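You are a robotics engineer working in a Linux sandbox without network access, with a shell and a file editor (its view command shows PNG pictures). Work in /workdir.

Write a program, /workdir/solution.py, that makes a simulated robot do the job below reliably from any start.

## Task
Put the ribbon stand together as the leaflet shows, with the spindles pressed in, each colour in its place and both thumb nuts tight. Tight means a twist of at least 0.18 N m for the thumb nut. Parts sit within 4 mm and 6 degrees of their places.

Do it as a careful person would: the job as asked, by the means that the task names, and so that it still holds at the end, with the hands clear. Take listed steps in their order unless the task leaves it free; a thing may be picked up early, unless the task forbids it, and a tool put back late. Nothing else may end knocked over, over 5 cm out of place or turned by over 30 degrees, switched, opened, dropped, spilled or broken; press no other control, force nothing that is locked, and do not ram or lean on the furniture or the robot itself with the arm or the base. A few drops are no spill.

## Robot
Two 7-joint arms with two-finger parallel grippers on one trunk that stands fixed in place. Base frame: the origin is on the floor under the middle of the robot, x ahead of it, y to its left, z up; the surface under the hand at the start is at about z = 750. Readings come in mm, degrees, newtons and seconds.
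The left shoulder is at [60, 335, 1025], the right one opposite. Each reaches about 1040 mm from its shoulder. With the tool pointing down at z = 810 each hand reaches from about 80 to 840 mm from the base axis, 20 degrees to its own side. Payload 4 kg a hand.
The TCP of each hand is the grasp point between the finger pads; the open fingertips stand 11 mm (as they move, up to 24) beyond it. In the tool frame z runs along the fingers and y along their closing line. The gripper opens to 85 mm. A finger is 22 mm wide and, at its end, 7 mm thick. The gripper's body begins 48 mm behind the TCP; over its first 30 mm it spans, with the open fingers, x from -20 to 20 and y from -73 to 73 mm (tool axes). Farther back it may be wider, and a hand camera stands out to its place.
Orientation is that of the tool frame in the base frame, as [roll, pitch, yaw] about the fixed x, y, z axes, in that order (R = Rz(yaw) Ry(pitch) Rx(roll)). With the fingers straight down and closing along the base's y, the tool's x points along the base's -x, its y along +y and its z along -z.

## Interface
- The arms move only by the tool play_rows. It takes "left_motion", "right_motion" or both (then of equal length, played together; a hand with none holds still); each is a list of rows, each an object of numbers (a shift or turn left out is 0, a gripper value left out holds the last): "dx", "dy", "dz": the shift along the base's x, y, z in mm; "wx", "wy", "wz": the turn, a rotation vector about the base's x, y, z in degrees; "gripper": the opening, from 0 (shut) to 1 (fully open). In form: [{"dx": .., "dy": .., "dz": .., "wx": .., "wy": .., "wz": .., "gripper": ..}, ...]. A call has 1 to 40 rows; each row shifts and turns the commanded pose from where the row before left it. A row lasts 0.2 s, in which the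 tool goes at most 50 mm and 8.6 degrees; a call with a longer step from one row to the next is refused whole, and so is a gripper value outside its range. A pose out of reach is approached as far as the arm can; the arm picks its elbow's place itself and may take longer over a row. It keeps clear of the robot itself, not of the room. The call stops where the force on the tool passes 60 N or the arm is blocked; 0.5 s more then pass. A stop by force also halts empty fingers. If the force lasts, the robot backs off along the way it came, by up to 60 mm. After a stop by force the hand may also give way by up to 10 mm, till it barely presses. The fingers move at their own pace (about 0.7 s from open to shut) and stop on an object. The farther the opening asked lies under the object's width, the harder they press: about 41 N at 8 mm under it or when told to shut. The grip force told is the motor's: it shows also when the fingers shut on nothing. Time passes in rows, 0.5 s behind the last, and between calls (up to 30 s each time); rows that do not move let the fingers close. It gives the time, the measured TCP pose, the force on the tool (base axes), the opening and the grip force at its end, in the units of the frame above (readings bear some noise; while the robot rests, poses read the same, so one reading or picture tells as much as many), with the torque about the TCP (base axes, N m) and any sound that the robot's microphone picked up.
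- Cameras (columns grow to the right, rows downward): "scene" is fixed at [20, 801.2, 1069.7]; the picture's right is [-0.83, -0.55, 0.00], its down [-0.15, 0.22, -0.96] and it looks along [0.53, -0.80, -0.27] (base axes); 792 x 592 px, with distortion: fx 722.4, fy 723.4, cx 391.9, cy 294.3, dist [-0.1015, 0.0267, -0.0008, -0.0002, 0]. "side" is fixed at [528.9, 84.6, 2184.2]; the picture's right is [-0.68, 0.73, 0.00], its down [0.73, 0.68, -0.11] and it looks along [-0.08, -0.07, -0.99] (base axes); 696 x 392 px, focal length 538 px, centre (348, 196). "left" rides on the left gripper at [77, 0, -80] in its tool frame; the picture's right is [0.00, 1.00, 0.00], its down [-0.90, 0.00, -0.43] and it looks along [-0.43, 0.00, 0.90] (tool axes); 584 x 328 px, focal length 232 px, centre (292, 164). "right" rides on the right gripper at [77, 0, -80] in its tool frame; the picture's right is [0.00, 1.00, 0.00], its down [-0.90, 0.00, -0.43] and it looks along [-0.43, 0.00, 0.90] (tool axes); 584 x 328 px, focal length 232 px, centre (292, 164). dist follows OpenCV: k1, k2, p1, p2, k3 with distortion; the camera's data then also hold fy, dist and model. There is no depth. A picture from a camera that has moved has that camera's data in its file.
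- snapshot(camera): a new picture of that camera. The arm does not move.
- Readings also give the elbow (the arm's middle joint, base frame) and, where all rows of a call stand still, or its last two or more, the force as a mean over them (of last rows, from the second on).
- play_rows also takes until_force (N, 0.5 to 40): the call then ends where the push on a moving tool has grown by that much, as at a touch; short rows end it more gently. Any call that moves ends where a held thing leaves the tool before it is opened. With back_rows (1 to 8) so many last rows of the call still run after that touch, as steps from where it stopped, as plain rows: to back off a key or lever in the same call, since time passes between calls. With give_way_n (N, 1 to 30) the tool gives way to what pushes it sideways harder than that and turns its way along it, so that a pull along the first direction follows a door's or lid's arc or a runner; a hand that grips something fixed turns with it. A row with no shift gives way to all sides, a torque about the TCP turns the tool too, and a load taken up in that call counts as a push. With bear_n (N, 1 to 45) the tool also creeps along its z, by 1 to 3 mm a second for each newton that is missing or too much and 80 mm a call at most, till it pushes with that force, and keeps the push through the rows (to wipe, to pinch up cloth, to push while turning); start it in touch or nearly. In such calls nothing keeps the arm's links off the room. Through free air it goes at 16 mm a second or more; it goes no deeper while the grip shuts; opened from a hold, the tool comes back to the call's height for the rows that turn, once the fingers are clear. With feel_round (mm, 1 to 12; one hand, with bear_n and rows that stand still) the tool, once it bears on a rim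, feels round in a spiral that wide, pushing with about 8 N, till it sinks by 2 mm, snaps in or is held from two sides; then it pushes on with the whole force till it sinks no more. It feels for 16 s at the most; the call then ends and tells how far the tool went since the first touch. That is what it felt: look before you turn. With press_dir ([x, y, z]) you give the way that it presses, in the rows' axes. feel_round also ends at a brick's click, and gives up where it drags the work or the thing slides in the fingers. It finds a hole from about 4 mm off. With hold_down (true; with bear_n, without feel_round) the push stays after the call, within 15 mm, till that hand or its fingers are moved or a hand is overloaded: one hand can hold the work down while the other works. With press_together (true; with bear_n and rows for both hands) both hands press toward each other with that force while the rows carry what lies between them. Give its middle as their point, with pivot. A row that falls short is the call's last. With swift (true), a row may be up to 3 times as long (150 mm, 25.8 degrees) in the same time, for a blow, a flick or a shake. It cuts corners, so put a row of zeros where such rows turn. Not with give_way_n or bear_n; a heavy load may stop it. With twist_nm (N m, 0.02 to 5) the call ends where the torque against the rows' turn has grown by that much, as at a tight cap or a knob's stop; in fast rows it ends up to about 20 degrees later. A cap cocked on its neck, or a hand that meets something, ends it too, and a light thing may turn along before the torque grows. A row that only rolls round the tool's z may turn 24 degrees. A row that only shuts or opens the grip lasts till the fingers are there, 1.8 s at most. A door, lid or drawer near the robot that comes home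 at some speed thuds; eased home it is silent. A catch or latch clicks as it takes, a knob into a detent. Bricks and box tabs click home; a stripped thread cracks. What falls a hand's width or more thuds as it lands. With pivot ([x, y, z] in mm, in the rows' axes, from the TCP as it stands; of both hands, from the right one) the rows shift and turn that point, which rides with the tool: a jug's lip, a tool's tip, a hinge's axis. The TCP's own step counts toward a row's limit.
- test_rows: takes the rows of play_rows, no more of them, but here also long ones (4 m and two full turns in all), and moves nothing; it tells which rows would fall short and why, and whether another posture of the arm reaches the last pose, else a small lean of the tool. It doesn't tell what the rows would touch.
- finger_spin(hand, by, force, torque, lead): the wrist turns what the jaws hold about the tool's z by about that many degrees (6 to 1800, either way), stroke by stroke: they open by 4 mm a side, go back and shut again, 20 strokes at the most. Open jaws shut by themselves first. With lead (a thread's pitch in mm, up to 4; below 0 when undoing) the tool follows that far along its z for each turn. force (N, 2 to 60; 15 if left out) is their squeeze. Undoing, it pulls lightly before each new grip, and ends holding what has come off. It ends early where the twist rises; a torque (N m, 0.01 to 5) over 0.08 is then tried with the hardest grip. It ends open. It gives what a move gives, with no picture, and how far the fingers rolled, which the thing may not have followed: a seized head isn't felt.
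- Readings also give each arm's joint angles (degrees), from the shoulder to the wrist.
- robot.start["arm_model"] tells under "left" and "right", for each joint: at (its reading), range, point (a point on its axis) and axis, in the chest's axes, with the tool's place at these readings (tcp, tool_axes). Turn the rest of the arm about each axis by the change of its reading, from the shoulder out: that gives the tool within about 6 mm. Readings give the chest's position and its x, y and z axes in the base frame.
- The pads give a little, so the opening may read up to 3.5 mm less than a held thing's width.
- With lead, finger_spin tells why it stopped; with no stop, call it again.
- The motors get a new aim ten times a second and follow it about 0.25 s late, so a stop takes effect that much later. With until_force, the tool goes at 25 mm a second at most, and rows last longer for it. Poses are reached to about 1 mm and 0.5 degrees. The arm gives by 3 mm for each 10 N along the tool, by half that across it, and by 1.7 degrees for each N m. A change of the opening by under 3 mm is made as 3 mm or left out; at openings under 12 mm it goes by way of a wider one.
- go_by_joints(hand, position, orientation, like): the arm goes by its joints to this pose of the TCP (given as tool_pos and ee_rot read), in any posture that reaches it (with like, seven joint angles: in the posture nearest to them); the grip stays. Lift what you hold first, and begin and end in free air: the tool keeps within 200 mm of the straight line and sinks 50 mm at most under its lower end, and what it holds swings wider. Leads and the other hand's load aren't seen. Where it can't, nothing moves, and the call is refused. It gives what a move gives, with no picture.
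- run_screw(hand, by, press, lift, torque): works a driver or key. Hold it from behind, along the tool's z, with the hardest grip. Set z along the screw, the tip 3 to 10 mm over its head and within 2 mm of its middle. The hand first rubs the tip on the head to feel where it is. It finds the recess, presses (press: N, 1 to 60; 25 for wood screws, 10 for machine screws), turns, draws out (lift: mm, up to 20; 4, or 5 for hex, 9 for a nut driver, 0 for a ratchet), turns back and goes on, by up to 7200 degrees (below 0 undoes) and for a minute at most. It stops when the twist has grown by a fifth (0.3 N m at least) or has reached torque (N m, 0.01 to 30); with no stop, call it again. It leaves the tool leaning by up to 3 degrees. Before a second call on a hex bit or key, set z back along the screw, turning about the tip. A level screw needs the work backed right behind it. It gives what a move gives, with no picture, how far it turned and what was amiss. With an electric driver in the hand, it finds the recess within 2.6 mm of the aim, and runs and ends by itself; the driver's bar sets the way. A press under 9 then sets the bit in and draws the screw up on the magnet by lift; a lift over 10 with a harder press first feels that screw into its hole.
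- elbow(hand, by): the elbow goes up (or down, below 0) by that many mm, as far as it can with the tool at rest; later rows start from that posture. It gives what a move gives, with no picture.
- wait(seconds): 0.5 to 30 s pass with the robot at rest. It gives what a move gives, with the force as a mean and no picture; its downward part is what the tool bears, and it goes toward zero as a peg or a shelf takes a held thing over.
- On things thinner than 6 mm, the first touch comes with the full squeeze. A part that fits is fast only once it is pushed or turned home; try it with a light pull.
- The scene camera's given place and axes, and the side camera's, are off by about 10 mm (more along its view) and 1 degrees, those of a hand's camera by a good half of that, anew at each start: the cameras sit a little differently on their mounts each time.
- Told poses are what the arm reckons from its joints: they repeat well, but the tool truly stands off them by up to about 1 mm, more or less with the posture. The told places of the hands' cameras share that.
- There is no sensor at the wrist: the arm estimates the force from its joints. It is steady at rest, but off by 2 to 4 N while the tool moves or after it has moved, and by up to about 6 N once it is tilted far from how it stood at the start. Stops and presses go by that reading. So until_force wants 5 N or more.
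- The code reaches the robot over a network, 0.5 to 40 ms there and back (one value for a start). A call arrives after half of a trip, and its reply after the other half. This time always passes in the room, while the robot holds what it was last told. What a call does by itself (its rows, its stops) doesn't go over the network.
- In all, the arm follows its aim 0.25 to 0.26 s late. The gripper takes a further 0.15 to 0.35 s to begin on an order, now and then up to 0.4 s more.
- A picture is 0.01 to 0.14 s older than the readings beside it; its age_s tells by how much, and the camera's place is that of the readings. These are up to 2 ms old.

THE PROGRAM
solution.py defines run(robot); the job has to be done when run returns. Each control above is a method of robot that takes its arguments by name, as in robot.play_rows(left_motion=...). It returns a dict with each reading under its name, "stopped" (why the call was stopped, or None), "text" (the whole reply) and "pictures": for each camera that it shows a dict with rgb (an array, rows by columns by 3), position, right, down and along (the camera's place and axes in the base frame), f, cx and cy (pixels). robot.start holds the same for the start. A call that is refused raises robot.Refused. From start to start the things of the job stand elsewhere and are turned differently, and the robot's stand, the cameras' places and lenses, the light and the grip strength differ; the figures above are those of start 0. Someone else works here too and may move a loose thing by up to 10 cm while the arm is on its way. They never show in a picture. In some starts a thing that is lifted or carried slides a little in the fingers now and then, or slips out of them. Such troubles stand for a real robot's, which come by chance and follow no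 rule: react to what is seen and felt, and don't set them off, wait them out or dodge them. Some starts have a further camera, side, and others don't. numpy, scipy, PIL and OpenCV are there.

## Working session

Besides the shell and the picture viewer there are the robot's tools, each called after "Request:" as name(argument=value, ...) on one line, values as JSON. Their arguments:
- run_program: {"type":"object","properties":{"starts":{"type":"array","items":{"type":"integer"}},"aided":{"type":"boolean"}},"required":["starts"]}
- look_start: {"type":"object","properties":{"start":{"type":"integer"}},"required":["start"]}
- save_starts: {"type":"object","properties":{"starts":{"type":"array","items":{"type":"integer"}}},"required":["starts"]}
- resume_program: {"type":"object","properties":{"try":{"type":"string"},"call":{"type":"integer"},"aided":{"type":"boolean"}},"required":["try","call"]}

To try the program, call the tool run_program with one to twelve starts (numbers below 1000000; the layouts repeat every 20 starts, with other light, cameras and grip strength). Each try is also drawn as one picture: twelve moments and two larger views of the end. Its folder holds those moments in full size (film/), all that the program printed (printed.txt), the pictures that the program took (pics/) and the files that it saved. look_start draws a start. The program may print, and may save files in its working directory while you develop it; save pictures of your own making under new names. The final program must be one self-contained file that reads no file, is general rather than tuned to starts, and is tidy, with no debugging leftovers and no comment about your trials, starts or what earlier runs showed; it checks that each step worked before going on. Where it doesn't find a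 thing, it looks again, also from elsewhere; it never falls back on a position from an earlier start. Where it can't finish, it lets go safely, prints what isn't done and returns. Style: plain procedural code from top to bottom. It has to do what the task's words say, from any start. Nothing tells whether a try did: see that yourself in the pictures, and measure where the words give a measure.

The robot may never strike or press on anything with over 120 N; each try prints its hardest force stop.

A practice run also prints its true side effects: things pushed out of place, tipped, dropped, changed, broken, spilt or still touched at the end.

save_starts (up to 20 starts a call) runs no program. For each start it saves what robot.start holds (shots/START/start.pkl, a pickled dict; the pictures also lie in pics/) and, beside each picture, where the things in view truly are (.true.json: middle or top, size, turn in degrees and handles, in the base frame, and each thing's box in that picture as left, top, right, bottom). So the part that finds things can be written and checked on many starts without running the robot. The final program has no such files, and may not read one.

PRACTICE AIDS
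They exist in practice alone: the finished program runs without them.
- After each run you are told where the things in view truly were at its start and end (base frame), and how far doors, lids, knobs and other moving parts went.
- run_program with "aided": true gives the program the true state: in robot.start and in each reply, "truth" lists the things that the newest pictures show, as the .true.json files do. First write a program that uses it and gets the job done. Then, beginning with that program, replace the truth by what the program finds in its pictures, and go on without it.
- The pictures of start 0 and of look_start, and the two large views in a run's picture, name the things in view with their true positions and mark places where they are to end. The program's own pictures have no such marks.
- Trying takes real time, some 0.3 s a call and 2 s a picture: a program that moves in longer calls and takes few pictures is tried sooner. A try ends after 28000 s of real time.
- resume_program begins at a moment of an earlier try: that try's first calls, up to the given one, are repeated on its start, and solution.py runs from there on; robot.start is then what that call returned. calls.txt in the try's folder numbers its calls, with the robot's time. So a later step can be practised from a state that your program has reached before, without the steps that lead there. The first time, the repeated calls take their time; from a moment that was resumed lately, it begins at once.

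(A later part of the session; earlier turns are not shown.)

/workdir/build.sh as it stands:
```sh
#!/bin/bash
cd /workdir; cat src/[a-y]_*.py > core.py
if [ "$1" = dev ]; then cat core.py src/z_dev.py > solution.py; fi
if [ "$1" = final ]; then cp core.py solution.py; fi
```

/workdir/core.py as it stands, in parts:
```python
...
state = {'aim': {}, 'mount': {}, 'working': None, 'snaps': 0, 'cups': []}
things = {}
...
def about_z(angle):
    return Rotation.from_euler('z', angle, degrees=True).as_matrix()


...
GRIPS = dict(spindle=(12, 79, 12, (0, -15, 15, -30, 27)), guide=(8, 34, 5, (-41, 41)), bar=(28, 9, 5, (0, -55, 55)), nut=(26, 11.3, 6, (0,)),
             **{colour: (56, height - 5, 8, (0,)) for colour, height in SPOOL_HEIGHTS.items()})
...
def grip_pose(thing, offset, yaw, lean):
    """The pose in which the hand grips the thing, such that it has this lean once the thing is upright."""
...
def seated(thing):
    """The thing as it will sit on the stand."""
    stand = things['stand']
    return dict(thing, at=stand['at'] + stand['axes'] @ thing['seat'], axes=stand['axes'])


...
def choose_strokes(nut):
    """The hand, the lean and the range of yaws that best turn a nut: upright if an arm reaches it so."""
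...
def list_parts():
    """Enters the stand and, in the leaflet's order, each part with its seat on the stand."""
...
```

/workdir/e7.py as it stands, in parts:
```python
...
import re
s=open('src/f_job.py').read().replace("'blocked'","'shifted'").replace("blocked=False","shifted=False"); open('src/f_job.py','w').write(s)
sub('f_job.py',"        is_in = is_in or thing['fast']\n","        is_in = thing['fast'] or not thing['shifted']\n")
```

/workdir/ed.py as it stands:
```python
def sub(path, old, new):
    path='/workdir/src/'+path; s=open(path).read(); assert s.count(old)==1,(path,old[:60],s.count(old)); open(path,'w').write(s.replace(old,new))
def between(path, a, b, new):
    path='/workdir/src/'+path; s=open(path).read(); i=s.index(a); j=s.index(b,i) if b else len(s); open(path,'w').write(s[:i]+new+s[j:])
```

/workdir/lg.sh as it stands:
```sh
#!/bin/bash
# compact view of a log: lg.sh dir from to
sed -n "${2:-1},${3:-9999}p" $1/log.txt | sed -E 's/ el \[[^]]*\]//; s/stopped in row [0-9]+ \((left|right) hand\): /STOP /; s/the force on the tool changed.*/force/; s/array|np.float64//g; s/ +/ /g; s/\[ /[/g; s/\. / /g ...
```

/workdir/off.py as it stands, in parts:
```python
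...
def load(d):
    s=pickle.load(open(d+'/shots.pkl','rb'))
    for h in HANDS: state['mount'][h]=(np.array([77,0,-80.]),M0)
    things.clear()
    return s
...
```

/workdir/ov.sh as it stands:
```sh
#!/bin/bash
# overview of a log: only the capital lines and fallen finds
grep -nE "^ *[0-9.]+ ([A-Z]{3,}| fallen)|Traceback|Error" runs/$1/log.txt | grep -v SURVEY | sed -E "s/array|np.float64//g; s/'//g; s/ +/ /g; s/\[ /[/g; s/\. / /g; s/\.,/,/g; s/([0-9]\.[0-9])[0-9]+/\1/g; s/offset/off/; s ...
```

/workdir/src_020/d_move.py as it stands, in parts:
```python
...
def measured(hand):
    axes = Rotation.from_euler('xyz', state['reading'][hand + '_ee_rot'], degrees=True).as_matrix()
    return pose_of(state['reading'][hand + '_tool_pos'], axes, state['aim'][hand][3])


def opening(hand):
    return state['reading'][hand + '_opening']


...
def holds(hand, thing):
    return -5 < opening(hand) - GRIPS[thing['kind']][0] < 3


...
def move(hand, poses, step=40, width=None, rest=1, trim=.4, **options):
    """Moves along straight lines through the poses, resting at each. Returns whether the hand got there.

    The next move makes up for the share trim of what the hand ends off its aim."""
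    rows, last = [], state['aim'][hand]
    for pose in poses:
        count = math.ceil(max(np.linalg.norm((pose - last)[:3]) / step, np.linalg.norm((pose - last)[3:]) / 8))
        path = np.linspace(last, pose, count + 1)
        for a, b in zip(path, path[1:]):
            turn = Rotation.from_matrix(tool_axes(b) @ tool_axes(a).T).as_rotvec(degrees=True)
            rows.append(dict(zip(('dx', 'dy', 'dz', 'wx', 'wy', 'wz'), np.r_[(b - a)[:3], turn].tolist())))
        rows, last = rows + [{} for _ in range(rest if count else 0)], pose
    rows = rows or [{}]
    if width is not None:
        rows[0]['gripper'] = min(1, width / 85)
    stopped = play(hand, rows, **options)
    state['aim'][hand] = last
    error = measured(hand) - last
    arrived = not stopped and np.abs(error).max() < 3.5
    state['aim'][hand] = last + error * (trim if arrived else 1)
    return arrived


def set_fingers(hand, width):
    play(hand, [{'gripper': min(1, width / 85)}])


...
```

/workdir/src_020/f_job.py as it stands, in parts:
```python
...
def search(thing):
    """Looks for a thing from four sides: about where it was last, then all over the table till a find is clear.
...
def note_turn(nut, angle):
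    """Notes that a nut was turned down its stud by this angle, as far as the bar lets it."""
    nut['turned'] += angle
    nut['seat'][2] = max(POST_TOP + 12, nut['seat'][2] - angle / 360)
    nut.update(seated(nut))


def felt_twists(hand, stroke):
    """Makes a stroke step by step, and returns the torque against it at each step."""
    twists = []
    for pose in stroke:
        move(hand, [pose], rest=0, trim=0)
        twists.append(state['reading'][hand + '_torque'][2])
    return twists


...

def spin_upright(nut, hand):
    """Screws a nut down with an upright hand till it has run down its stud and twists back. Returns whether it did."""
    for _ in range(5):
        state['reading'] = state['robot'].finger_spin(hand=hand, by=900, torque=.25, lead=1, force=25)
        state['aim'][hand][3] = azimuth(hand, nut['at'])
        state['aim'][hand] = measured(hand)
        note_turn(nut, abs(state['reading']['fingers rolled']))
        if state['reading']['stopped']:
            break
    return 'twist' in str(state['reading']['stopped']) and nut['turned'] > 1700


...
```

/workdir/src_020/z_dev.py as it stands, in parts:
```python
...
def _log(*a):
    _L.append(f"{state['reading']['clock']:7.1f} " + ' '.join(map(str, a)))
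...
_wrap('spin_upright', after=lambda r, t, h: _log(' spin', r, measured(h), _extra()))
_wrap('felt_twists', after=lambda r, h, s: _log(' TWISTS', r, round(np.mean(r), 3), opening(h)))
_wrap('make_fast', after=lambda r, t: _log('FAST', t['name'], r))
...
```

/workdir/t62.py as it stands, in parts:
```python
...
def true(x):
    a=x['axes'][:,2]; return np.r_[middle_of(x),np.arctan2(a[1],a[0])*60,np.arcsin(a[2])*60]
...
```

```bash
cd /workdir; cat > t90.py <<'EOF'
import pickle, json, glob, numpy as np
from core import *
for s in range(20):
    fs = glob.glob(f'shots/{s}/pics/*scene*.true.json') or glob.glob(f'shots/{s}/**/*.true.json', recursive=True)
    if not fs: print(s, 'none'); continue
    T = json.load(open(fs[0]))
    T = T if isinstance(T, list) else T.get('things', T)
    b = [t for t in T if 'base' in t['name']]
    if not b: print(s, 'no base'); continue
    b = b[0]
    parts = list_parts()
    c = b.get('centre') or b.get('middle')
    yaw = b.get('yaw', b.get('turn'))
    things['stand'].update(at=np.r_[c[:2], 750.], axes=about_z(yaw + 90), state='loose')
    out = []
    for n in ('nut 1', 'nut 2'):
        things[n].update(seated(things[n]))
        w = choose_strokes(things[n])
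        out.append((things[n]['at'][:2].round(), w and (w[0], w[1], round(w[2]), round(w[3]))))
    print(s, c, yaw, out)
EOF
python3 t90.py
```

```text
0 [515.0, 0.0, 818.0] -90.0 [(array([533., 132.]), (0, 'left', 52, -98)), (array([ 533., -132.]), (0, 'right', 98, -52))]
1 [562.0, 48.0, 818.0] -164.0 [(array([694.,  67.]), (0, 'left', 52, -98)), (array([440.,  -6.]), (0, 'right', 116, -34))]
2 [515.0, 50.0, 818.0] -90.0 [(array([533., 182.]), (0, 'left', 57, -93)), (array([533., -82.]), (0, 'right', 103, -47))]
3 [565.0, 0.0, 818.0] -90.0 [(array([583., 132.]), (0, 'left', 54, -96)), (array([ 583., -132.]), (0, 'right', 96, -54))]
4 [542.0, 127.0, 818.0] 1.0 [(array([410., 143.]), (0, 'left', 46, -104)), (array([674., 147.]), (0, 'left', 58, -92))]
5 [515.0, 0.0, 818.0] -90.0 [(array([533., 132.]), (0, 'left', 52, -98)), (array([ 533., -132.]), (0, 'right', 98, -52))]
6 [665.0, 50.0, 818.0] -90.0 [(array([683., 182.]), (0, 'left', 61, -89)), (array([683., -82.]), (0, 'right', 97, -53))]
7 [615.0, 0.0, 818.0] -90.0 [(array([633., 132.]), (0, 'left', 55, -95)), (array([ 633., -132.]), (0, 'right', 95, -55))]
8 [615.0, 100.0, 818.0] -90.0 [(array([633., 232.]), (0, 'left', 65, -85)), (array([633., -32.]), (0, 'right', 103, -47))]
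9 [565.0, 100.0, 818.0] -90.0 [(array([583., 232.]), (0, 'left', 64, -86)), (array([583., -32.]), (0, 'right', 105, -45))]
10 [615.0, 100.0, 818.0] -90.0 [(array([633., 232.]), (0, 'left', 65, -85)), (array([633., -32.]), (0, 'right', 103, -47))]
11 [678.0, 13.0, 818.0] -177.0 [(array([811.,   2.]), (34, 'left', 16, -64)), (array([547., -12.]), (0, 'right', 109, -41))]
12 [665.0, 150.0, 818.0] -90.0 [(array([683., 282.]), (0, 'left', 70, -80)), (array([683.,  18.]), (20, 'left', 48, -102))]
13 [685.0, 37.0, 818.0] 168.0 [(array([810.,  -8.]), (34, 'right', 69, -21)), (array([552.,  47.]), (0, 'left', 45, -105))]
14 [665.0, 50.0, 818.0] -90.0 [(array([683., 182.]), (0, 'left', 61, -89)), (array([683., -82.]), (0, 'right', 97, -53))]
15 [615.0, 0.0, 818.0] -90.0 [(array([633., 132.]), (0, 'left', 55, -95)), (array([ 633., -132.]), (0, 'right', 95, -55))]
16 [665.0, 100.0, 818.0] -90.0 [(array([683., 232.]), (0, 'left', 66, -84)), (array([683., -32.]), (20, 'right', 101, -49))]
17 [565.0, 100.0, 818.0] -90.0 [(array([583., 232.]), (0, 'left', 64, -86)), (array([583., -32.]), (0, 'right', 105, -45))]
18 [565.0, 0.0, 818.0] -90.0 [(array([583., 132.]), (0, 'left', 54, -96)), (array([ 583., -132.]), (0, 'right', 96, -54))]
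19 [615.0, 150.0, 818.0] -90.0 [(array([633., 282.]), (0, 'left', 70, -80)), (array([633.,  18.]), (0, 'left', 46, -104))]
```

```bash
cd /workdir; for s in 120 121 122 124 125 126 127 128 129 131 133 136; do echo == $s; ./ov.sh 020_start$s | grep -vE "PLAN|TAKE .* held|PLACE .* placed|SEATED .* True|FAST .* True" | cut -c1-120; grep -E "inhand" runs/020_start$s/log.txt | sed -E 's/ +/ /g' | awk '{print}' | python3 -c "
import sys,re
for l in sys.stdin:
    m=re.search(r'shift \[(.*?)\] tilt ([0-9.]+)',l)
    v=[float(x) for x in m.group(1).split()]
    if max(map(abs,v))>2.5 or float(m.group(2))>3 or 'False' in l: print('   ',l.strip()[:110])
"; done
```

```text
== 120
== 121
232: 275.1 TAKE red loose
238: 279.1 TAKE red loose
== 122
== 124
== 125
290: 341.9 TAKE orange lost
291: 341.9 SEARCH orange
== 126
== 127
== 128
405: 457.4 TAKE brown loose
== 129
== 131
97: 145.5 PLACE spindle 2 held False
    149.3 inhand spindle 2 True shift [-5.9 -0.3 -0.8] tilt 3.9 q0.26 n73
== 133
889: 1010.6 PLACE nut 2 held False
896: 1016.5 PLACE nut 2 held False
903: 1022.2 PLACE nut 2 held False
== 136
```

```bash
cd /workdir; ./lg.sh runs/020_start133 880 925 | cut -c1-170; echo; ./lg.sh runs/020_start131 80 125 | cut -c1-170
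```

```text
 1002.8 fingers l 0 -> 25.6 Tz 0.01 stops so far: 1
 1004.1 move l [595 254.4 805.1 -24.5 0 0 ] err [-0 -0.7 0.3 -0.2 -0.2 0 ] F [0.1, -1.8, 0.3] o 25.6 stops so far: 1
 1004.1 TAKE nut 2 held
 1006.0 move l [595 254.1 948.1 -24.6 -0.1 0 ] err [0.4 0.1 -0.4 -0 -0 0 ] F [-0.5, -1.7, -0.1] o 25.6 stops so far: 1
 1008.7 move l [553.3 46.7 928.1 -22.3 -0.2 0 ] err [-0.4 0.3 -0.2 0 0.1 0.2] F [0.8, -0.3, 1.8] o 25.6 stops so far: 1
 1008.7 look 86 l line_up
 1008.7 inhand nut 2 True shift [0 0.6 -0 ] tilt 0.2 q0.78 n29 
 1008.7 stand False [685.6 37.3 750 ] -101.92 q0.30 n248 
 1010.6 move l [553.1 46.8 929 -22.3 -0.2 0.1] err [-0 -0 -0.1 0 -0 0.1] F [1.1, -0.8, 0.9] o 25.6 stops so far: 1
 1010.6 PLACE nut 2 held False
 1011.5 move l [553.1 46.8 948.1 -22.3 -0.2 0.1] err [0.3 -0.4 0.1 0 -0 0.1] F [1.2, -1.3, 0.3] o 25.6 stops so far: 1
 1014.1 move l [553.5 46.8 928.1 -54.3 -0.2 0 ] err [0.4 -0.1 -0.2 0.4 0.1 -0.2] F [-0.1, -1.5, 3.0] o 25.6 stops so far: 1
 1014.1 look 87 l line_up
 1014.1 inhand nut 2 True shift [0 0 -0.] tilt 0.2 q0.78 n28 
 1014.1 stand False [685.6 37.3 750 ] -101.92 q0.20 n371 
 1016.5 move l [553.7 46.8 929 -54.1 -0.2 -0.1] err [0.1 -0.4 -0.1 0.2 0.1 -0.1] F [0.0, -2.6, 2.1] o 25.6 stops so far: 1
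 1016.5 PLACE nut 2 held False
 1017.4 move l [553.7 46.6 948.1 -54 -0.1 -0.1] err [0.3 -0.2 0.6 0.1 0 -0.1] F [-0.8, -2.2, 0.9] o 25.6 stops so far: 1
 1019.9 move l [553.3 46.4 928.1 -86.3 -0.2 0 ] err [-0.6 0.1 0.5 0.1 0.2 0.1] F [0.6, -0.1, 1.4] o 25.6 stops so far: 1
 1019.9 look 88 l line_up
 1019.9 inhand nut 2 True shift [0.1 0.1 -0 ] tilt 0.2 q0.75 n28 
 1019.9 stand True [687.5 46.7 750 ] -105.83 q0.46 n418 
 1022.2 move l [553.1 46.5 929 -86.3 -0.1 0 ] err [-0.4 0 -0.4 0.1 0.1 0.1] F [0.7, -0.1, 1.4] o 25.6 stops so far: 1
 1022.2 PLACE nut 2 held False
 1023.2 move l [552.9 46.5 948.1 -86.2 -0.1 0.1] err [0.1 -0.2 0.2 0 -0 -0.1] F [-0.1, -1.0, 0.4] o 25.6 stops so far: 1
 1027.3 move l [555.9 66.2 928.1 11.5 -0.2 0 ] err [-0.4 0 0.5 -0.5 -0.2 -0 ] F [0.7, -1.0, 0.6] o 25.6 stops so far: 1
 1027.3 look 89 l line_up
 1027.3 inhand nut 2 True shift [-0.4 -0.1 0 ] tilt 0.2 q0.79 n29 
 1027.3 stand True [688.4 47.1 750 ] -105.85 q0.63 n345 
 1028.7 move l [557.2 66.6 928.3 11.5 -0.2 0 ] err [-0.5 -0.4 -0.3 0 -0.2 0.1] F [-0.6, -0.9, 0.3] o 25.6 stops so far: 1
 1029.6 move l [557.2 66.6 928.1 11.5 -0.2 0 ] err [0.5 0.2 -0.1 0 -0.2 -0 ] F [-0.6, -2.2, -0.3] o 25.6 9 stops so far: 1
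 1029.6 look 90 l line_up
 1029.6 inhand nut 2 True shift [0 -0 -0.] tilt 0.2 q0.77 n29 
 1029.6 stand True [688.5 46.9 750 ] -105.85 q0.62 n353 
 1031.0 move l [557.4 66.4 928.1 11.5 -0.2 0 ] err [0.3 0.4 -0.1 -0.1 -0.2 -0 ] F [-0.5, -2.2, -0.3] o 25.6 stops so far: 1
 1032.2 move l [557.4 66.4 920.1 11.5 -0.2 0 ] err [0.1 0.1 -0 0 0.3 0.3] F [1.4, -2.0, 1.6] o 25.6 9 stops so far: 1
 1033.3 move l [557.4 66.4 911.6 11.5 -0.2 0 ] err [0.3 -0.4 0.4 0 0 0.1] F [0.2, -0.2, 2.2] o 25.6 7 stops so far: 1
 1034.4 fingers l 34 -> 33.7 Tz 0.08 stops so far: 1
 1035.3 move l [557.5 66.2 929 11.5 -0.2 0 ] err [-0 0.1 0.2 0 0.3 -0.3] F [1.1, -0.9, 2.1] o 33.7 stops so far: 1
 1035.3 PLACE nut 2 placed False
 1037.1 move l [514 64.5 944 11.5 -0.1 0 ] err [-0.3 0 -0.3 -0.1 -0 -0.1] F [1.3, 0.1, 0.5] o 85.1 stops so far: 1
 1037.1 look 91 l look_round
 1037.1 stand True [688.5 47.3 750 ] -105.91 q0.67 n198 
 1037.1 SEATED nut 2 True placed q0.61 n39 
 1039.4 move l [556.7 66.1 947.1 -28.4 0 0 ] err [0.4 -0.1 -0.7 -0.1 -0.1 0.1] F [-0.7, -1.0, -0.1] o 42.5 stops so far: 1
 1039.4 look 92 l reach_for

 113.7 move l [627.6 348.8 1010.8 17.4 15 0 ] err [-0.2 -0.2 0.2 -0 -0.1 0 ] F [0.1, 2.0, 0.0] o 12.1 
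 117.0 move l [676.5 -4.3 990.8 -4.8 14.3 -0.2] err [-0.4 -0.3 0.1 0.1 0.3 0 ] F [1.4, 1.6, 0.6] o 12.1 
 117.0 look 19 l line_up
 117.0 inhand spindle 2 True shift [0.5 0.2 0.1] tilt 0.4 q0.37 n68 
 117.0 stand True [678 13.3 750 ] -87.47 q0.85 n283 
 119.5 move l [675.8 -3.9 899.3 -4.8 14.3 -0.2] err [-0.6 0.5 -0.5 0.1 -0.1 0.3] F [0.6, 0.2, -0.6] o 12.1 
 121.2 move l [675.8 -3.9 874.3 -4.8 14.3 -0.2] err [-1 0.6 0.2 0.1 0 -0.3] F [1.1, 0.6, -0.3] o 12.1 9 
 121.2 look 20 l line_up
 121.2 inhand spindle 2 True shift [-0.1 0 -0 ] tilt 0.8 q0.44 n50 
 121.2 stand True [678.1 13.5 750 ] -87.42 q0.76 n204 
 122.4 move l [675.9 -3.7 874.4 -4.8 14.3 -0.2] err [-0.2 -0.5 -0.1 0.1 0 -0.3] F [0.7, -0.1, 0.2] o 12.1 
 123.5 move l [675.9 -3.7 866.3 -4.8 14.3 -0.2] err [0.1 0.3 -0.1 0.1 -0.1 0.4] F [-0.1, -0.3, 0.3] o 12.1 9 
 124.8 move l [675.9 -3.7 848.3 -4.8 14.3 -0.2] err [0.7 0.1 14.3 0.1 -0.1 0.3] F [1.7, -0.5, 1.0] o 12.1 7 STOP force
 125.7 move l [676.6 -3.6 865.6 -4.7 14.2 0.1] err [-0.9 0.1 0 0 0 0 ] F [2.1, 0.0, 0.0] o 12.1 
 127.2 move l [675.9 -3.7 858.6 -4.8 14.3 -0.2] err [0.3 0.1 3.7 0.1 0.1 -0.4] F [1.3, 0.9, 5.4] o 12.1 7 
 143.9 bear l 20 {'feel_round': 4} None [677.7 -1.6 860.4 -5 15 -1.1] the left tool went since the first touch: [1.6, 1.9, -2.0]
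 145.5 move l [677.7 -1.6 929 -5 15 -1.1] err [-1.1 1.5 -7.3 0.1 -0.7 0.6] F [1.0, 0.4, 0.1] o 12.1 
 145.5 PLACE spindle 2 held False
 147.0 move l [676.6 -0.1 1010.8 -4.9 14.3 -0.5] err [-0.7 0.5 -1 0 -0.1 -0 ] F [2.7, -0.1, -0.3] o 12.1 
 149.3 move l [676.8 -1.6 990.8 -36.7 14.5 -0.5] err [-0 0.5 0.4 0.1 0.1 -0.4] F [2.7, 0.4, 0.0] o 12.1 
 149.3 look 21 l line_up
 149.3 inhand spindle 2 True shift [-5.9 -0.3 -0.8] tilt 3.9 q0.26 n73 
 149.3 stand True [677.9 13.1 750 ] -87.31 q0.84 n329 
 152.0 move l [676.7 -2.3 899.9 -36.7 18 -0.5] err [-0.2 0.9 -0 0.1 -0 0 ] F [0.6, -0.4, 1.3] o 12.1 
 153.7 move l [676.7 -2.3 874.9 -36.7 18 -0.5] err [-0.3 -0.1 -0.6 0.1 -0 0 ] F [1.2, 1.0, 0.4] o 12.1 9 
 153.7 look 22 l line_up
 153.7 inhand spindle 2 True shift [0 0 0.] tilt 0.7 q0.17 n75 
 153.7 stand True [678.5 12.8 750 ] -87.23 q0.77 n291 
 155.2 move l [677.3 -2.7 874.7 -36.7 18 -0.5] err [-0.4 -0.2 -0.1 0.1 -0 0 ] F [1.2, 0.0, 0.3] o 12.1 
 156.3 move l [677.3 -2.7 866.9 -36.7 18 -0.5] err [-0.1 -0.1 0.2 0.1 -0 0 ] F [1.1, 0.0, 1.2] o 12.1 9 
 157.8 move l [677.3 -2.7 848.9 -36.7 18 -0.5] err [1.4 -1.5 11.2 0.1 0.3 0 ] F [1.2, 0.1, -0.5] o 12.1 7 STOP force
 158.8 move l [678.7 -4.2 863.1 -36.7 18.3 -0.5] err [-0.1 -0.3 0.4 -0 0.1 0 ] F [0.5, -0.8, 0.2] o 12.1 
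 160.3 move l [677.3 -2.7 856.1 -36.7 18 -0.5] err [0.2 -0 0 0.1 0.2 0 ] F [2.5, -3.4, 0.4] o 12.1 7 
 161.4 move l [677.3 -2.7 848.9 -36.7 18 -0.5] err [0.2 -0 -0.3 0.1 -0 0 ] F [1.8, -0.5, -0.1] o 12.1 7 
 163.9 bear l 26 {} None [679 -4.4 828.5 -36.7 18.7 -0.3] heard: snap
 165.5 fingers l 20 -> 19.6 Tz 0.19 
 167.4 move l [679 -4.4 929 -36.7 18.7 -0.3] err [-1.5 1.7 -11.6 0 -0.8 -0.3] F [1.5, -0.1, 1.1] o 19.6 
 167.4 PLACE spindle 2 placed True
 168.3 move l [677.5 -2.7 927 -36.7 17.9 -0.6] err [-0.2 0.6 -0.4 0 0 0 ] F [0.9, -0.9, 1.0] o 19.6 
 169.6 move l [647 27 944 -36.7 17.9 0 ] err [-0.3 0.1 -0.3 -0 0.1 0 ] F [0.4, -0.9, 1.8] o 85.2 
 169.6 look 23 l look_round
 169.6 stand True [678.6 12.9 750 ] -87.17 q0.81 n372 
 169.6 SEATED spindle 2 True placed q0.82 n72 
 169.6 PLAN spindle 3 {'hand': 'left', 'offset': 0, 'lean': 0, 'room': 16, 'take': ([630.2, 404.6, 845.2, -17 , 0 , 0 ]), 'rise': (0.0), 'cost': (0.6886996379495839), 'go
 173.4 move l [623.7 413.2 934 -17 0 0 ] err [0.4 -0.2 -0.4 0 0.2 -0.1] F [0.1, -1.3, 1.1] o 48.5 
 173.4 look 24 l take
```

```bash
cd /workdir; ./lg.sh runs/020_start121 222 255 | cut -c1-200; echo; ./lg.sh runs/020_start125 284 320 | cut -c1-170; echo;  ./lg.sh runs/020_start128 398 420 | cut -c1-170
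```

```text
 265.9 SEATED black True placed q0.97 n101 
 265.9 PLAN red {'hand': 'right', 'offset': 0, 'lean': 8, 'room': 16, 'take': ([374.2, -345.6, 781.5, 22.2, 8 , 0 ]), 'rise': (0.0), 'cost': (1.477262197215611), 'goal': None, 'leave': ([644
 269.3 move l [400 430 944 45 0 0.] err [-0.4 0.1 0.4 0.1 -0.1 -0.3] F [0.0, -1.9, 0.0] o 85.2 
 272.0 move r [407.4 -358.2 934 22.2 8 0 ] err [0.1 -0.3 -0.2 0.2 -0.1 -0.4] F [-1.5, -0.9, 1.2] o 85.2 
 272.0 look 39 r take
 272.0 spot red True [375.4 -345.5 754 ] q0.82 q0.82 n120 
 273.2 move r [373.9 -346.1 929 22.2 8 0 ] err [0.2 0.3 -0.3 0 0.4 0.2] F [-1.7, -1.3, 0.0] o 72.1 
 275.1 move r [373.9 -346.1 817 22.2 8 0 ] err [-0.9 -0.7 0.2 0.1 0 -0.2] F [-1.2, -0.5, 1.2] o 72.1 
 275.1 look 40 r take
 275.1 spot red True [423.4 -321.3 754 ] q0.92 q0.92 n120 
 275.1 TAKE red loose
 275.1 PLAN red {'hand': 'right', 'offset': 0, 'lean': 8, 'room': 16, 'take': ([421.8, -321.4, 781.5, 2.2, 8 , 0 ]), 'rise': (0.0), 'cost': (1.5532000284763958), 'goal': None, 'leave': ([644
 277.6 move r [373.5 -346.4 927 22.2 8 -0.1] err [-0 -0.1 0.5 0 0.1 -0.1] F [0.5, -0.3, -1.1] o 72.1 
 279.1 move r [412.9 -322.7 934 2.2 8 0 ] err [0.1 0.3 0.1 -0.1 0 0.2] F [-3.1, -1.4, -1.5] o 85.2 
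 279.1 look 41 r take
 279.1 spot red True [441.1 -312.8 754 ] q0.82 q0.82 n120 
 279.1 TAKE red loose
 279.1 PLAN red {'hand': 'right', 'offset': 0, 'lean': 8, 'room': 16, 'take': ([439.6, -313.4, 781.5, 19.3, 8 , 0 ]), 'rise': (0.0), 'cost': (1.4643189725951906), 'goal': None, 'leave': ([64
 281.5 move r [425.7 -319.3 934 19.3 8 0 ] err [-0.4 -0.1 0 -0.1 -0.1 0 ] F [-5.1, -0.4, 0.0] o 85.2 
 281.5 look 42 r take
 281.5 spot red True [441.2 -313 754 ] q0.78 q0.78 n120 
 283.0 move r [439.6 -313.5 929 19.3 8 0 ] err [0.4 0.1 -0.2 -0.1 -0.1 0 ] F [-2.7, -2.1, 2.1] o 72.1 
 284.9 move r [439.6 -313.5 817 19.3 8 0 ] err [-0.7 -0.3 -0.1 -0.1 -0.1 0 ] F [-1.6, 0.0, -0.4] o 72.1 
 284.9 look 43 r take
 284.9 spot red True [442 -312.3 754 ] q0.89 q0.89 n120 
 285.8 move r [440.5 -312.9 811 19.3 8 0 ] err [0.3 -0 -0.2 -0.1 -0.1 0 ] F [-1.5, -0.1, 0.8] o 72.1 
 287.7 move r [440.5 -312.9 781.5 19.3 8 0 ] err [0.2 -0.3 -0.1 0.3 -0.1 0 ] F [-1.4, -1.4, 0.3] o 72.1 8 
 289.7 fingers r 0 -> 54.7 Tz -0.13 
 291.1 move r [440.5 -312.9 803.5 19.3 8 0 ] err [0.5 -0.1 0.1 0.3 0.4 0.1] F [-0.9, -0.9, -3.2] o 54.7 
 291.1 TAKE red held
 293.0 move r [440.7 -312.9 947 19.4 8.2 0 ] err [0.3 0 0.2 -0.2 -0.1 0.1] F [-1.1, -0.8, -3.2] o 54.7 
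 296.7 move r [644.4 52.7 926.9 25.5 8.3 0 ] err [0.3 -0.3 0.1 0.1 -0.1 0 ] F [-0.6, -0.7, -1.3] o 54.7 
 296.7 look 44 r line_up
 296.7 inhand red True shift [0.2 0 0 ] tilt 0.1 q0.85 n102 

 338.5 look 47 r take
 338.5 spot orange True [462.5 -270.6 754 ] q0.98 q0.98 n120 
 339.9 move r [462.5 -270.6 929 41.1 0 0 ] err [0.2 -0.6 0.6 -0.3 -0.2 0 ] F [1.9, 0.9, 0.3] o 72.4 
 341.9 move r [462.5 -270.6 817 41.1 0 0 ] err [0.6 -0.1 -0.2 -0.3 0 0 ] F [0.4, 0.2, 0.7] o 72.4 
 341.9 look 48 r take
 341.9 spot orange False [462.5 -270.6 754 ] q0.98 q0.31 n41 
 341.9 TAKE orange lost
 341.9 SEARCH orange
 344.2 move r [462.7 -270.6 927 41 0 0 ] err [-0 -0.2 0.2 -0.2 0.1 0 ] F [1.9, 0.3, 0.4] o 72.4 
 347.1 move r [426.1 -308.9 950 -35.9 15 0 ] err [-0.1 -0 0.3 0.2 -0.1 -0.1] F [1.4, 1.3, 0.2] o 85.2 
 347.1 look 49 r look_round
 348.9 move r [483.5 -174.8 950 -35.9 15 0 ] err [-0.3 0.5 0 0.2 -0.1 -0.1] F [1.3, 0.9, -0.9] o 85.2 
 348.9 look 50 r look_round
 352.2 move r [416 -245.6 950 54.1 15 0 ] err [0.4 0.5 0.2 -0.1 -0.1 0 ] F [0.5, 0.2, 0.9] o 85.2 
 352.2 look 51 r look_round
 353.9 move r [512.5 -355.1 950 54.1 15 0 ] err [-0.3 -0.5 0.1 -0.1 -0.1 0 ] F [0.6, 1.0, -0.7] o 85.2 
 353.9 look 52 r look_round
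 353.9 PLAN orange {'hand': 'right', 'offset': 0, 'lean': 0, 'room': 16, 'take': ([485.1, -350.9, 781.6, 29.9, 0 , 0 ]), 'rise': (0.0), 'cost': (1.044944773861412), 'goal
 357.2 move r [488.4 -349 934 29.9 0 0 ] err [0 0 0.6 0 0.4 0.1] F [0.0, 0.1, 0.5] o 85.2 
 357.2 look 53 r take
 357.2 spot orange True [485.4 -350.8 754 ] q0.97 q0.97 n120 
 358.1 move r [485.4 -350.8 929 29.9 0 0 ] err [0.6 0.3 -0.1 0 -0.1 0.1] F [2.0, 0.2, -0.2] o 72.4 
 360.1 move r [485.4 -350.8 817 29.9 0 0 ] err [0.3 0.2 -0.9 -0.1 -0.2 0.1] F [0.4, 0.4, 0.1] o 72.4 
 360.1 look 54 r take
 360.1 spot orange True [485.5 -350.6 754 ] q0.91 q0.91 n120 
 361.0 move r [485.5 -350.6 811 29.9 0 0 ] err [0.2 -0.3 0 0 -0.1 0.1] F [0.8, -0.4, -0.3] o 72.4 
 362.9 move r [485.5 -350.6 781.6 29.9 0 0 ] err [-0.4 -0.1 -0.3 0 0.3 0.1] F [0.7, 0.4, 0.7] o 72.4 8 
 364.5 fingers r 0 -> 56.0 Tz -0.02 
 365.8 move r [485.5 -350.6 803.6 29.9 0 0 ] err [0.3 0.4 -0 0.1 -0.1 0 ] F [1.2, -0.2, -1.1] o 56.0 
 365.8 TAKE orange held
 367.8 move r [485.6 -350.4 947.1 29.9 -0 0 ] err [-0.4 0.2 1 -0 0.1 -0.1] F [0.9, 1.9, 0.5] o 56.0 
 370.7 move r [533.3 -82 926.9 52.1 0.3 0 ] err [-0.4 -0.5 -0.5 -0.2 0.2 -0.2] F [1.8, -0.1, -0.3] o 56.0 
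 370.7 look 55 r line_up
 370.7 inhand orange True shift [-0.3 -0.2 -0 ] tilt 0.3 q0.75 n104 
 370.7 stand True [515.2 0.5 750 ] -0.18 q0.83 n424 
 371.9 move r [533.4 -81.4 926.7 52.1 0.3 0 ] err [0.2 -0.4 -0.3 0.2 -0 -0.1] F [1.6, 0.7, 0.1] o 56.0 
 373.4 move r [533.4 -81.4 907.9 52.1 0.3 0 ] err [-0.1 -0.6 -0.6 0.2 -0.1 -0.1] F [1.1, -0.2, 0.3] o 56.0 9 

 454.1 move l [565.1 364.9 934 -27.9 0 0 ] err [-0.2 0.2 -0.7 0.1 -0.1 -0.1] F [-1.3, -0.6, 0.0] o 85.3 
 454.1 look 63 l take
 454.1 spot brown True [563.2 370.5 754 ] q0.94 q0.94 n120 
 455.5 move l [563.2 370.5 929 -27.9 0 0 ] err [-0 -0.3 -0.1 0.1 -0.1 -0.1] F [-0.6, -1.5, -0.2] o 72.3 
 457.4 move l [563.2 370.5 817 -27.9 0 0 ] err [-0.5 0.4 -0.4 -0.4 -0 -0 ] F [0.9, -0.5, 1.5] o 72.3 
 457.4 look 64 l take
 457.4 spot brown True [518.9 392.8 754 ] q0.73 q0.24 n66 
 457.4 TAKE brown loose
 457.4 PLAN brown {'hand': 'left', 'offset': 0, 'lean': 0, 'room': 16, 'take': ([518.9, 392.8, 781.6, -24.8, 0 , 0 ]), 'rise': (0.0), 'cost': (0.26206541757681817), 'goal
 460.2 move l [563 370.7 927 -28.1 0 -0 ] err [-0.1 -0.1 0.3 -0.2 0.1 -0 ] F [-0.9, -2.0, -1.2] o 72.3 
 461.6 move l [520.9 386.8 934 -24.8 0 0 ] err [0.2 -0.2 -0.8 0.1 0.1 0.1] F [-0.2, -1.9, 1.8] o 85.3 
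 461.6 look 65 l take
 461.6 spot brown True [519.5 393.3 754 ] q0.94 q0.94 n120 
 463.0 move l [519.5 393.3 929 -24.8 0 0 ] err [-0.1 -0.2 -0.2 0.1 0.1 0.1] F [0.7, -1.5, -1.2] o 72.3 
 464.9 move l [519.5 393.3 817 -24.8 0 0 ] err [0.2 0 0 0.1 -0.1 0 ] F [-0.8, -2.6, 1.3] o 72.3 
 464.9 look 66 l take
 464.9 spot brown True [518.9 393.3 754 ] q0.92 q0.92 n120 
 465.8 move l [518.9 393.3 811 -24.8 0 0 ] err [-0.2 -0.4 -0.4 0.1 -0.1 0 ] F [-0.9, -1.4, 2.0] o 72.3 
 467.7 move l [518.9 393.3 781.6 -24.8 0 0 ] err [0 -0.1 -0.6 0.1 -0.1 0 ] F [-1.4, -0.5, 0.1] o 72.3 8 
 469.5 fingers l 0 -> 55.9 Tz -0.14 
 470.8 move l [518.9 393.3 803.6 -24.8 0 0 ] err [-0.4 -0.2 -0.3 -0.3 -0.1 0 ] F [0.5, -0.2, -1.5] o 55.9 
 470.8 TAKE brown held
 472.8 move l [518.7 393.2 946.2 -24.9 -0 0 ] err [0.5 0.6 0.1 -0.2 -0.1 0 ] F [0.8, -1.1, -0.7] o 55.9 
```

```bash
cd /workdir; cat > t91.py <<'EOF'
from ed import *
sub('src/d_move.py', '''    The next move makes up for the share trim of what the hand ends off its aim."""''',
'''    The next move makes up for the share trim of what the hand ends off its aim, or for all of it if that is much.
    A hand that is held off its aim by what it grips wants no trim."""''')
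sub('src/d_move.py', "last + error * (trim if arrived else 1)", "last + error * (1 if stopped or (trim and not arrived) else trim)")
between('src/f_job.py', 'def felt_twists', 'def spin_upright', '''def felt_twists(nut, hand, stroke):
    """Makes a stroke step by step, and returns the torque against it about the nut's axis at each step."""
    twists = []
    for pose in stroke:
        move(hand, [pose], rest=0, trim=0)
        lever = (pose[:3] - nut['at']) / 1000
        twists.append((state['reading'][hand + '_torque'] + np.cross(lever, state['reading'][hand + '_ft_force']))[2])
    return twists


def turn_leaning(nut, hand, lean, first, last):
    """Screws a nut down with a leaning hand, stroke by stroke, till it twists back firmly. Returns whether it did."""
    yaws = np.linspace(first, last, math.ceil((first - last) / 7.5) + 1)
    stroke = [grip_pose(nut, 0, yaw, lean) for yaw in yaws]
    free, twists = np.mean(felt_twists(nut, hand, stroke[1:])), []
    for _ in range(int(3800 / (first - last))):
        stroke = [grip_pose(nut, 0, yaw, lean) for yaw in yaws]
        move(hand, stroke[::-1], rest=0)
        set_fingers(hand, 0)
        if not holds(hand, nut):
            break
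        if nut['turned'] > 1700:
            twists += felt_twists(nut, hand, stroke[1:])
        else:
            move(hand, stroke[1:], rest=0, trim=0)
        if not holds(hand, nut):
            break
        pull = (measured(hand) - stroke[-1]) * [1, 1, 0, 0, 0, 0]  # The nut pulls the hand toward its true axis.
        things['stand']['at'] = things['stand']['at'] + (pull - np.clip(pull, -1, 1))[:3] / 2
        set_fingers(hand, GRIPS['nut'][0] + 10)
        note_turn(nut, first - last)
        if nut['turned'] > 2500 and np.mean(twists[-36:]) - free > .17:
            return True
    return False


''')
sub('src/z_dev.py', "after=lambda r, h, s: _log(' TWISTS', r, round(np.mean(r), 3), opening(h))", "after=lambda r, n, h, s: _log(' TWISTS', np.round(np.array(r) * 100).astype(int), round(np.mean(r), 3), opening(h))")
EOF
cat ed.py; python3 t91.py; ./build.sh dev; diff <(cat src_020/[a-y]*.py) core.py
```

```text
def sub(path, old, new):
    path='/workdir/src/'+path; s=open(path).read(); assert s.count(old)==1,(path,old[:60],s.count(old)); open(path,'w').write(s.replace(old,new))
def between(path, a, b, new):
    path='/workdir/src/'+path; s=open(path).read(); i=s.index(a); j=s.index(b,i) if b else len(s); open(path,'w').write(s[:i]+new+s[j:])Traceback (most recent call last):
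  File "/workdir/t91.py", line 2, in <module>
    sub('src/d_move.py', '''    The next move makes up for the share trim of what the hand ends off its aim."""''',
    ~~~^^^^^^^^^^^^^^^^^^^^^^^^^^^^^^^^^^^^^^^^^^^^^^^^^^^^^^^^^^^^^^^^^^^^^^^^^^^^^^^^^^^^^^^^^^^^^^^^^^^^^^^^^^^^
    '''    The next move makes up for the share trim of what the hand ends off its aim, or for all of it if that is much.
    ^^^^^^^^^^^^^^^^^^^^^^^^^^^^^^^^^^^^^^^^^^^^^^^^^^^^^^^^^^^^^^^^^^^^^^^^^^^^^^^^^^^^^^^^^^^^^^^^^^^^^^^^^^^^^^^^^^^^^
        A hand that is held off its aim by what it grips wants no trim."""''')
        ^^^^^^^^^^^^^^^^^^^^^^^^^^^^^^^^^^^^^^^^^^^^^^^^^^^^^^^^^^^^^^^^^^^^^^
  File "/workdir/ed.py", line 2, in sub
    path='/workdir/src/'+path; s=open(path).read(); assert s.count(old)==1,(path,old[:60],s.count(old)); open(path,'w').write(s.replace(old,new))
                                 ~~~~^^^^^^
FileNotFoundError: [Errno 2] No such file or directory: '/workdir/src/src/d_move.py'
```

```bash
cd /workdir; sed -i "s#'src/#'#g" t91.py; python3 t91.py; ./build.sh dev; diff <(cat src_020/[a-y]*.py) core.py; awk 'length>140' core.py | wc -l; awk 'length>120' core.py | wc -l;  wc -l core.py; python3 -m pyflakes core.py 2>&1 | head
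```

```text
854c854,855
<     The next move makes up for the share trim of what the hand ends off its aim."""
---
>     The next move makes up for the share trim of what the hand ends off its aim, or for all of it if that is much.
>     A hand that is held off its aim by what it grips wants no trim."""
870c871
<     state['aim'][hand] = last + error * (trim if arrived else 1)
---
>     state['aim'][hand] = last + error * (1 if stopped or (trim and not arrived) else trim)
1432,1433c1433,1434
< def felt_twists(hand, stroke):
<     """Makes a stroke step by step, and returns the torque against it at each step."""
---
> def felt_twists(nut, hand, stroke):
>     """Makes a stroke step by step, and returns the torque against it about the nut's axis at each step."""
1437c1438,1439
<         twists.append(state['reading'][hand + '_torque'][2])
---
>         lever = (pose[:3] - nut['at']) / 1000
>         twists.append((state['reading'][hand + '_torque'] + np.cross(lever, state['reading'][hand + '_ft_force']))[2])
1445,1446c1447,1448
<     free, twists = np.mean(felt_twists(hand, stroke[1:])), []
<     for _ in range(int(3600 / (first - last))):
---
>     free, twists = np.mean(felt_twists(nut, hand, stroke[1:])), []
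>     for _ in range(int(3800 / (first - last))):
1453c1455
<             twists += felt_twists(hand, stroke[1:])
---
>             twists += felt_twists(nut, hand, stroke[1:])
1457a1460,1461
>         pull = (measured(hand) - stroke[-1]) * [1, 1, 0, 0, 0, 0]  # The nut pulls the hand toward its true axis.
>         things['stand']['at'] = things['stand']['at'] + (pull - np.clip(pull, -1, 1))[:3] / 2
1460c1464
<         if nut['turned'] > 2500 and np.mean(twists[-24:]) - free > .17:
---
>         if nut['turned'] > 2500 and np.mean(twists[-36:]) - free > .17:
9
80
1586 core.py
python3.13: No module named pyflakes
```

```bash
cd /workdir; cp -r src src_021; ./build.sh dev; cat exp_mishap.py >> solution.py; python3 -c "import solution"
```

```text
(no output)
```

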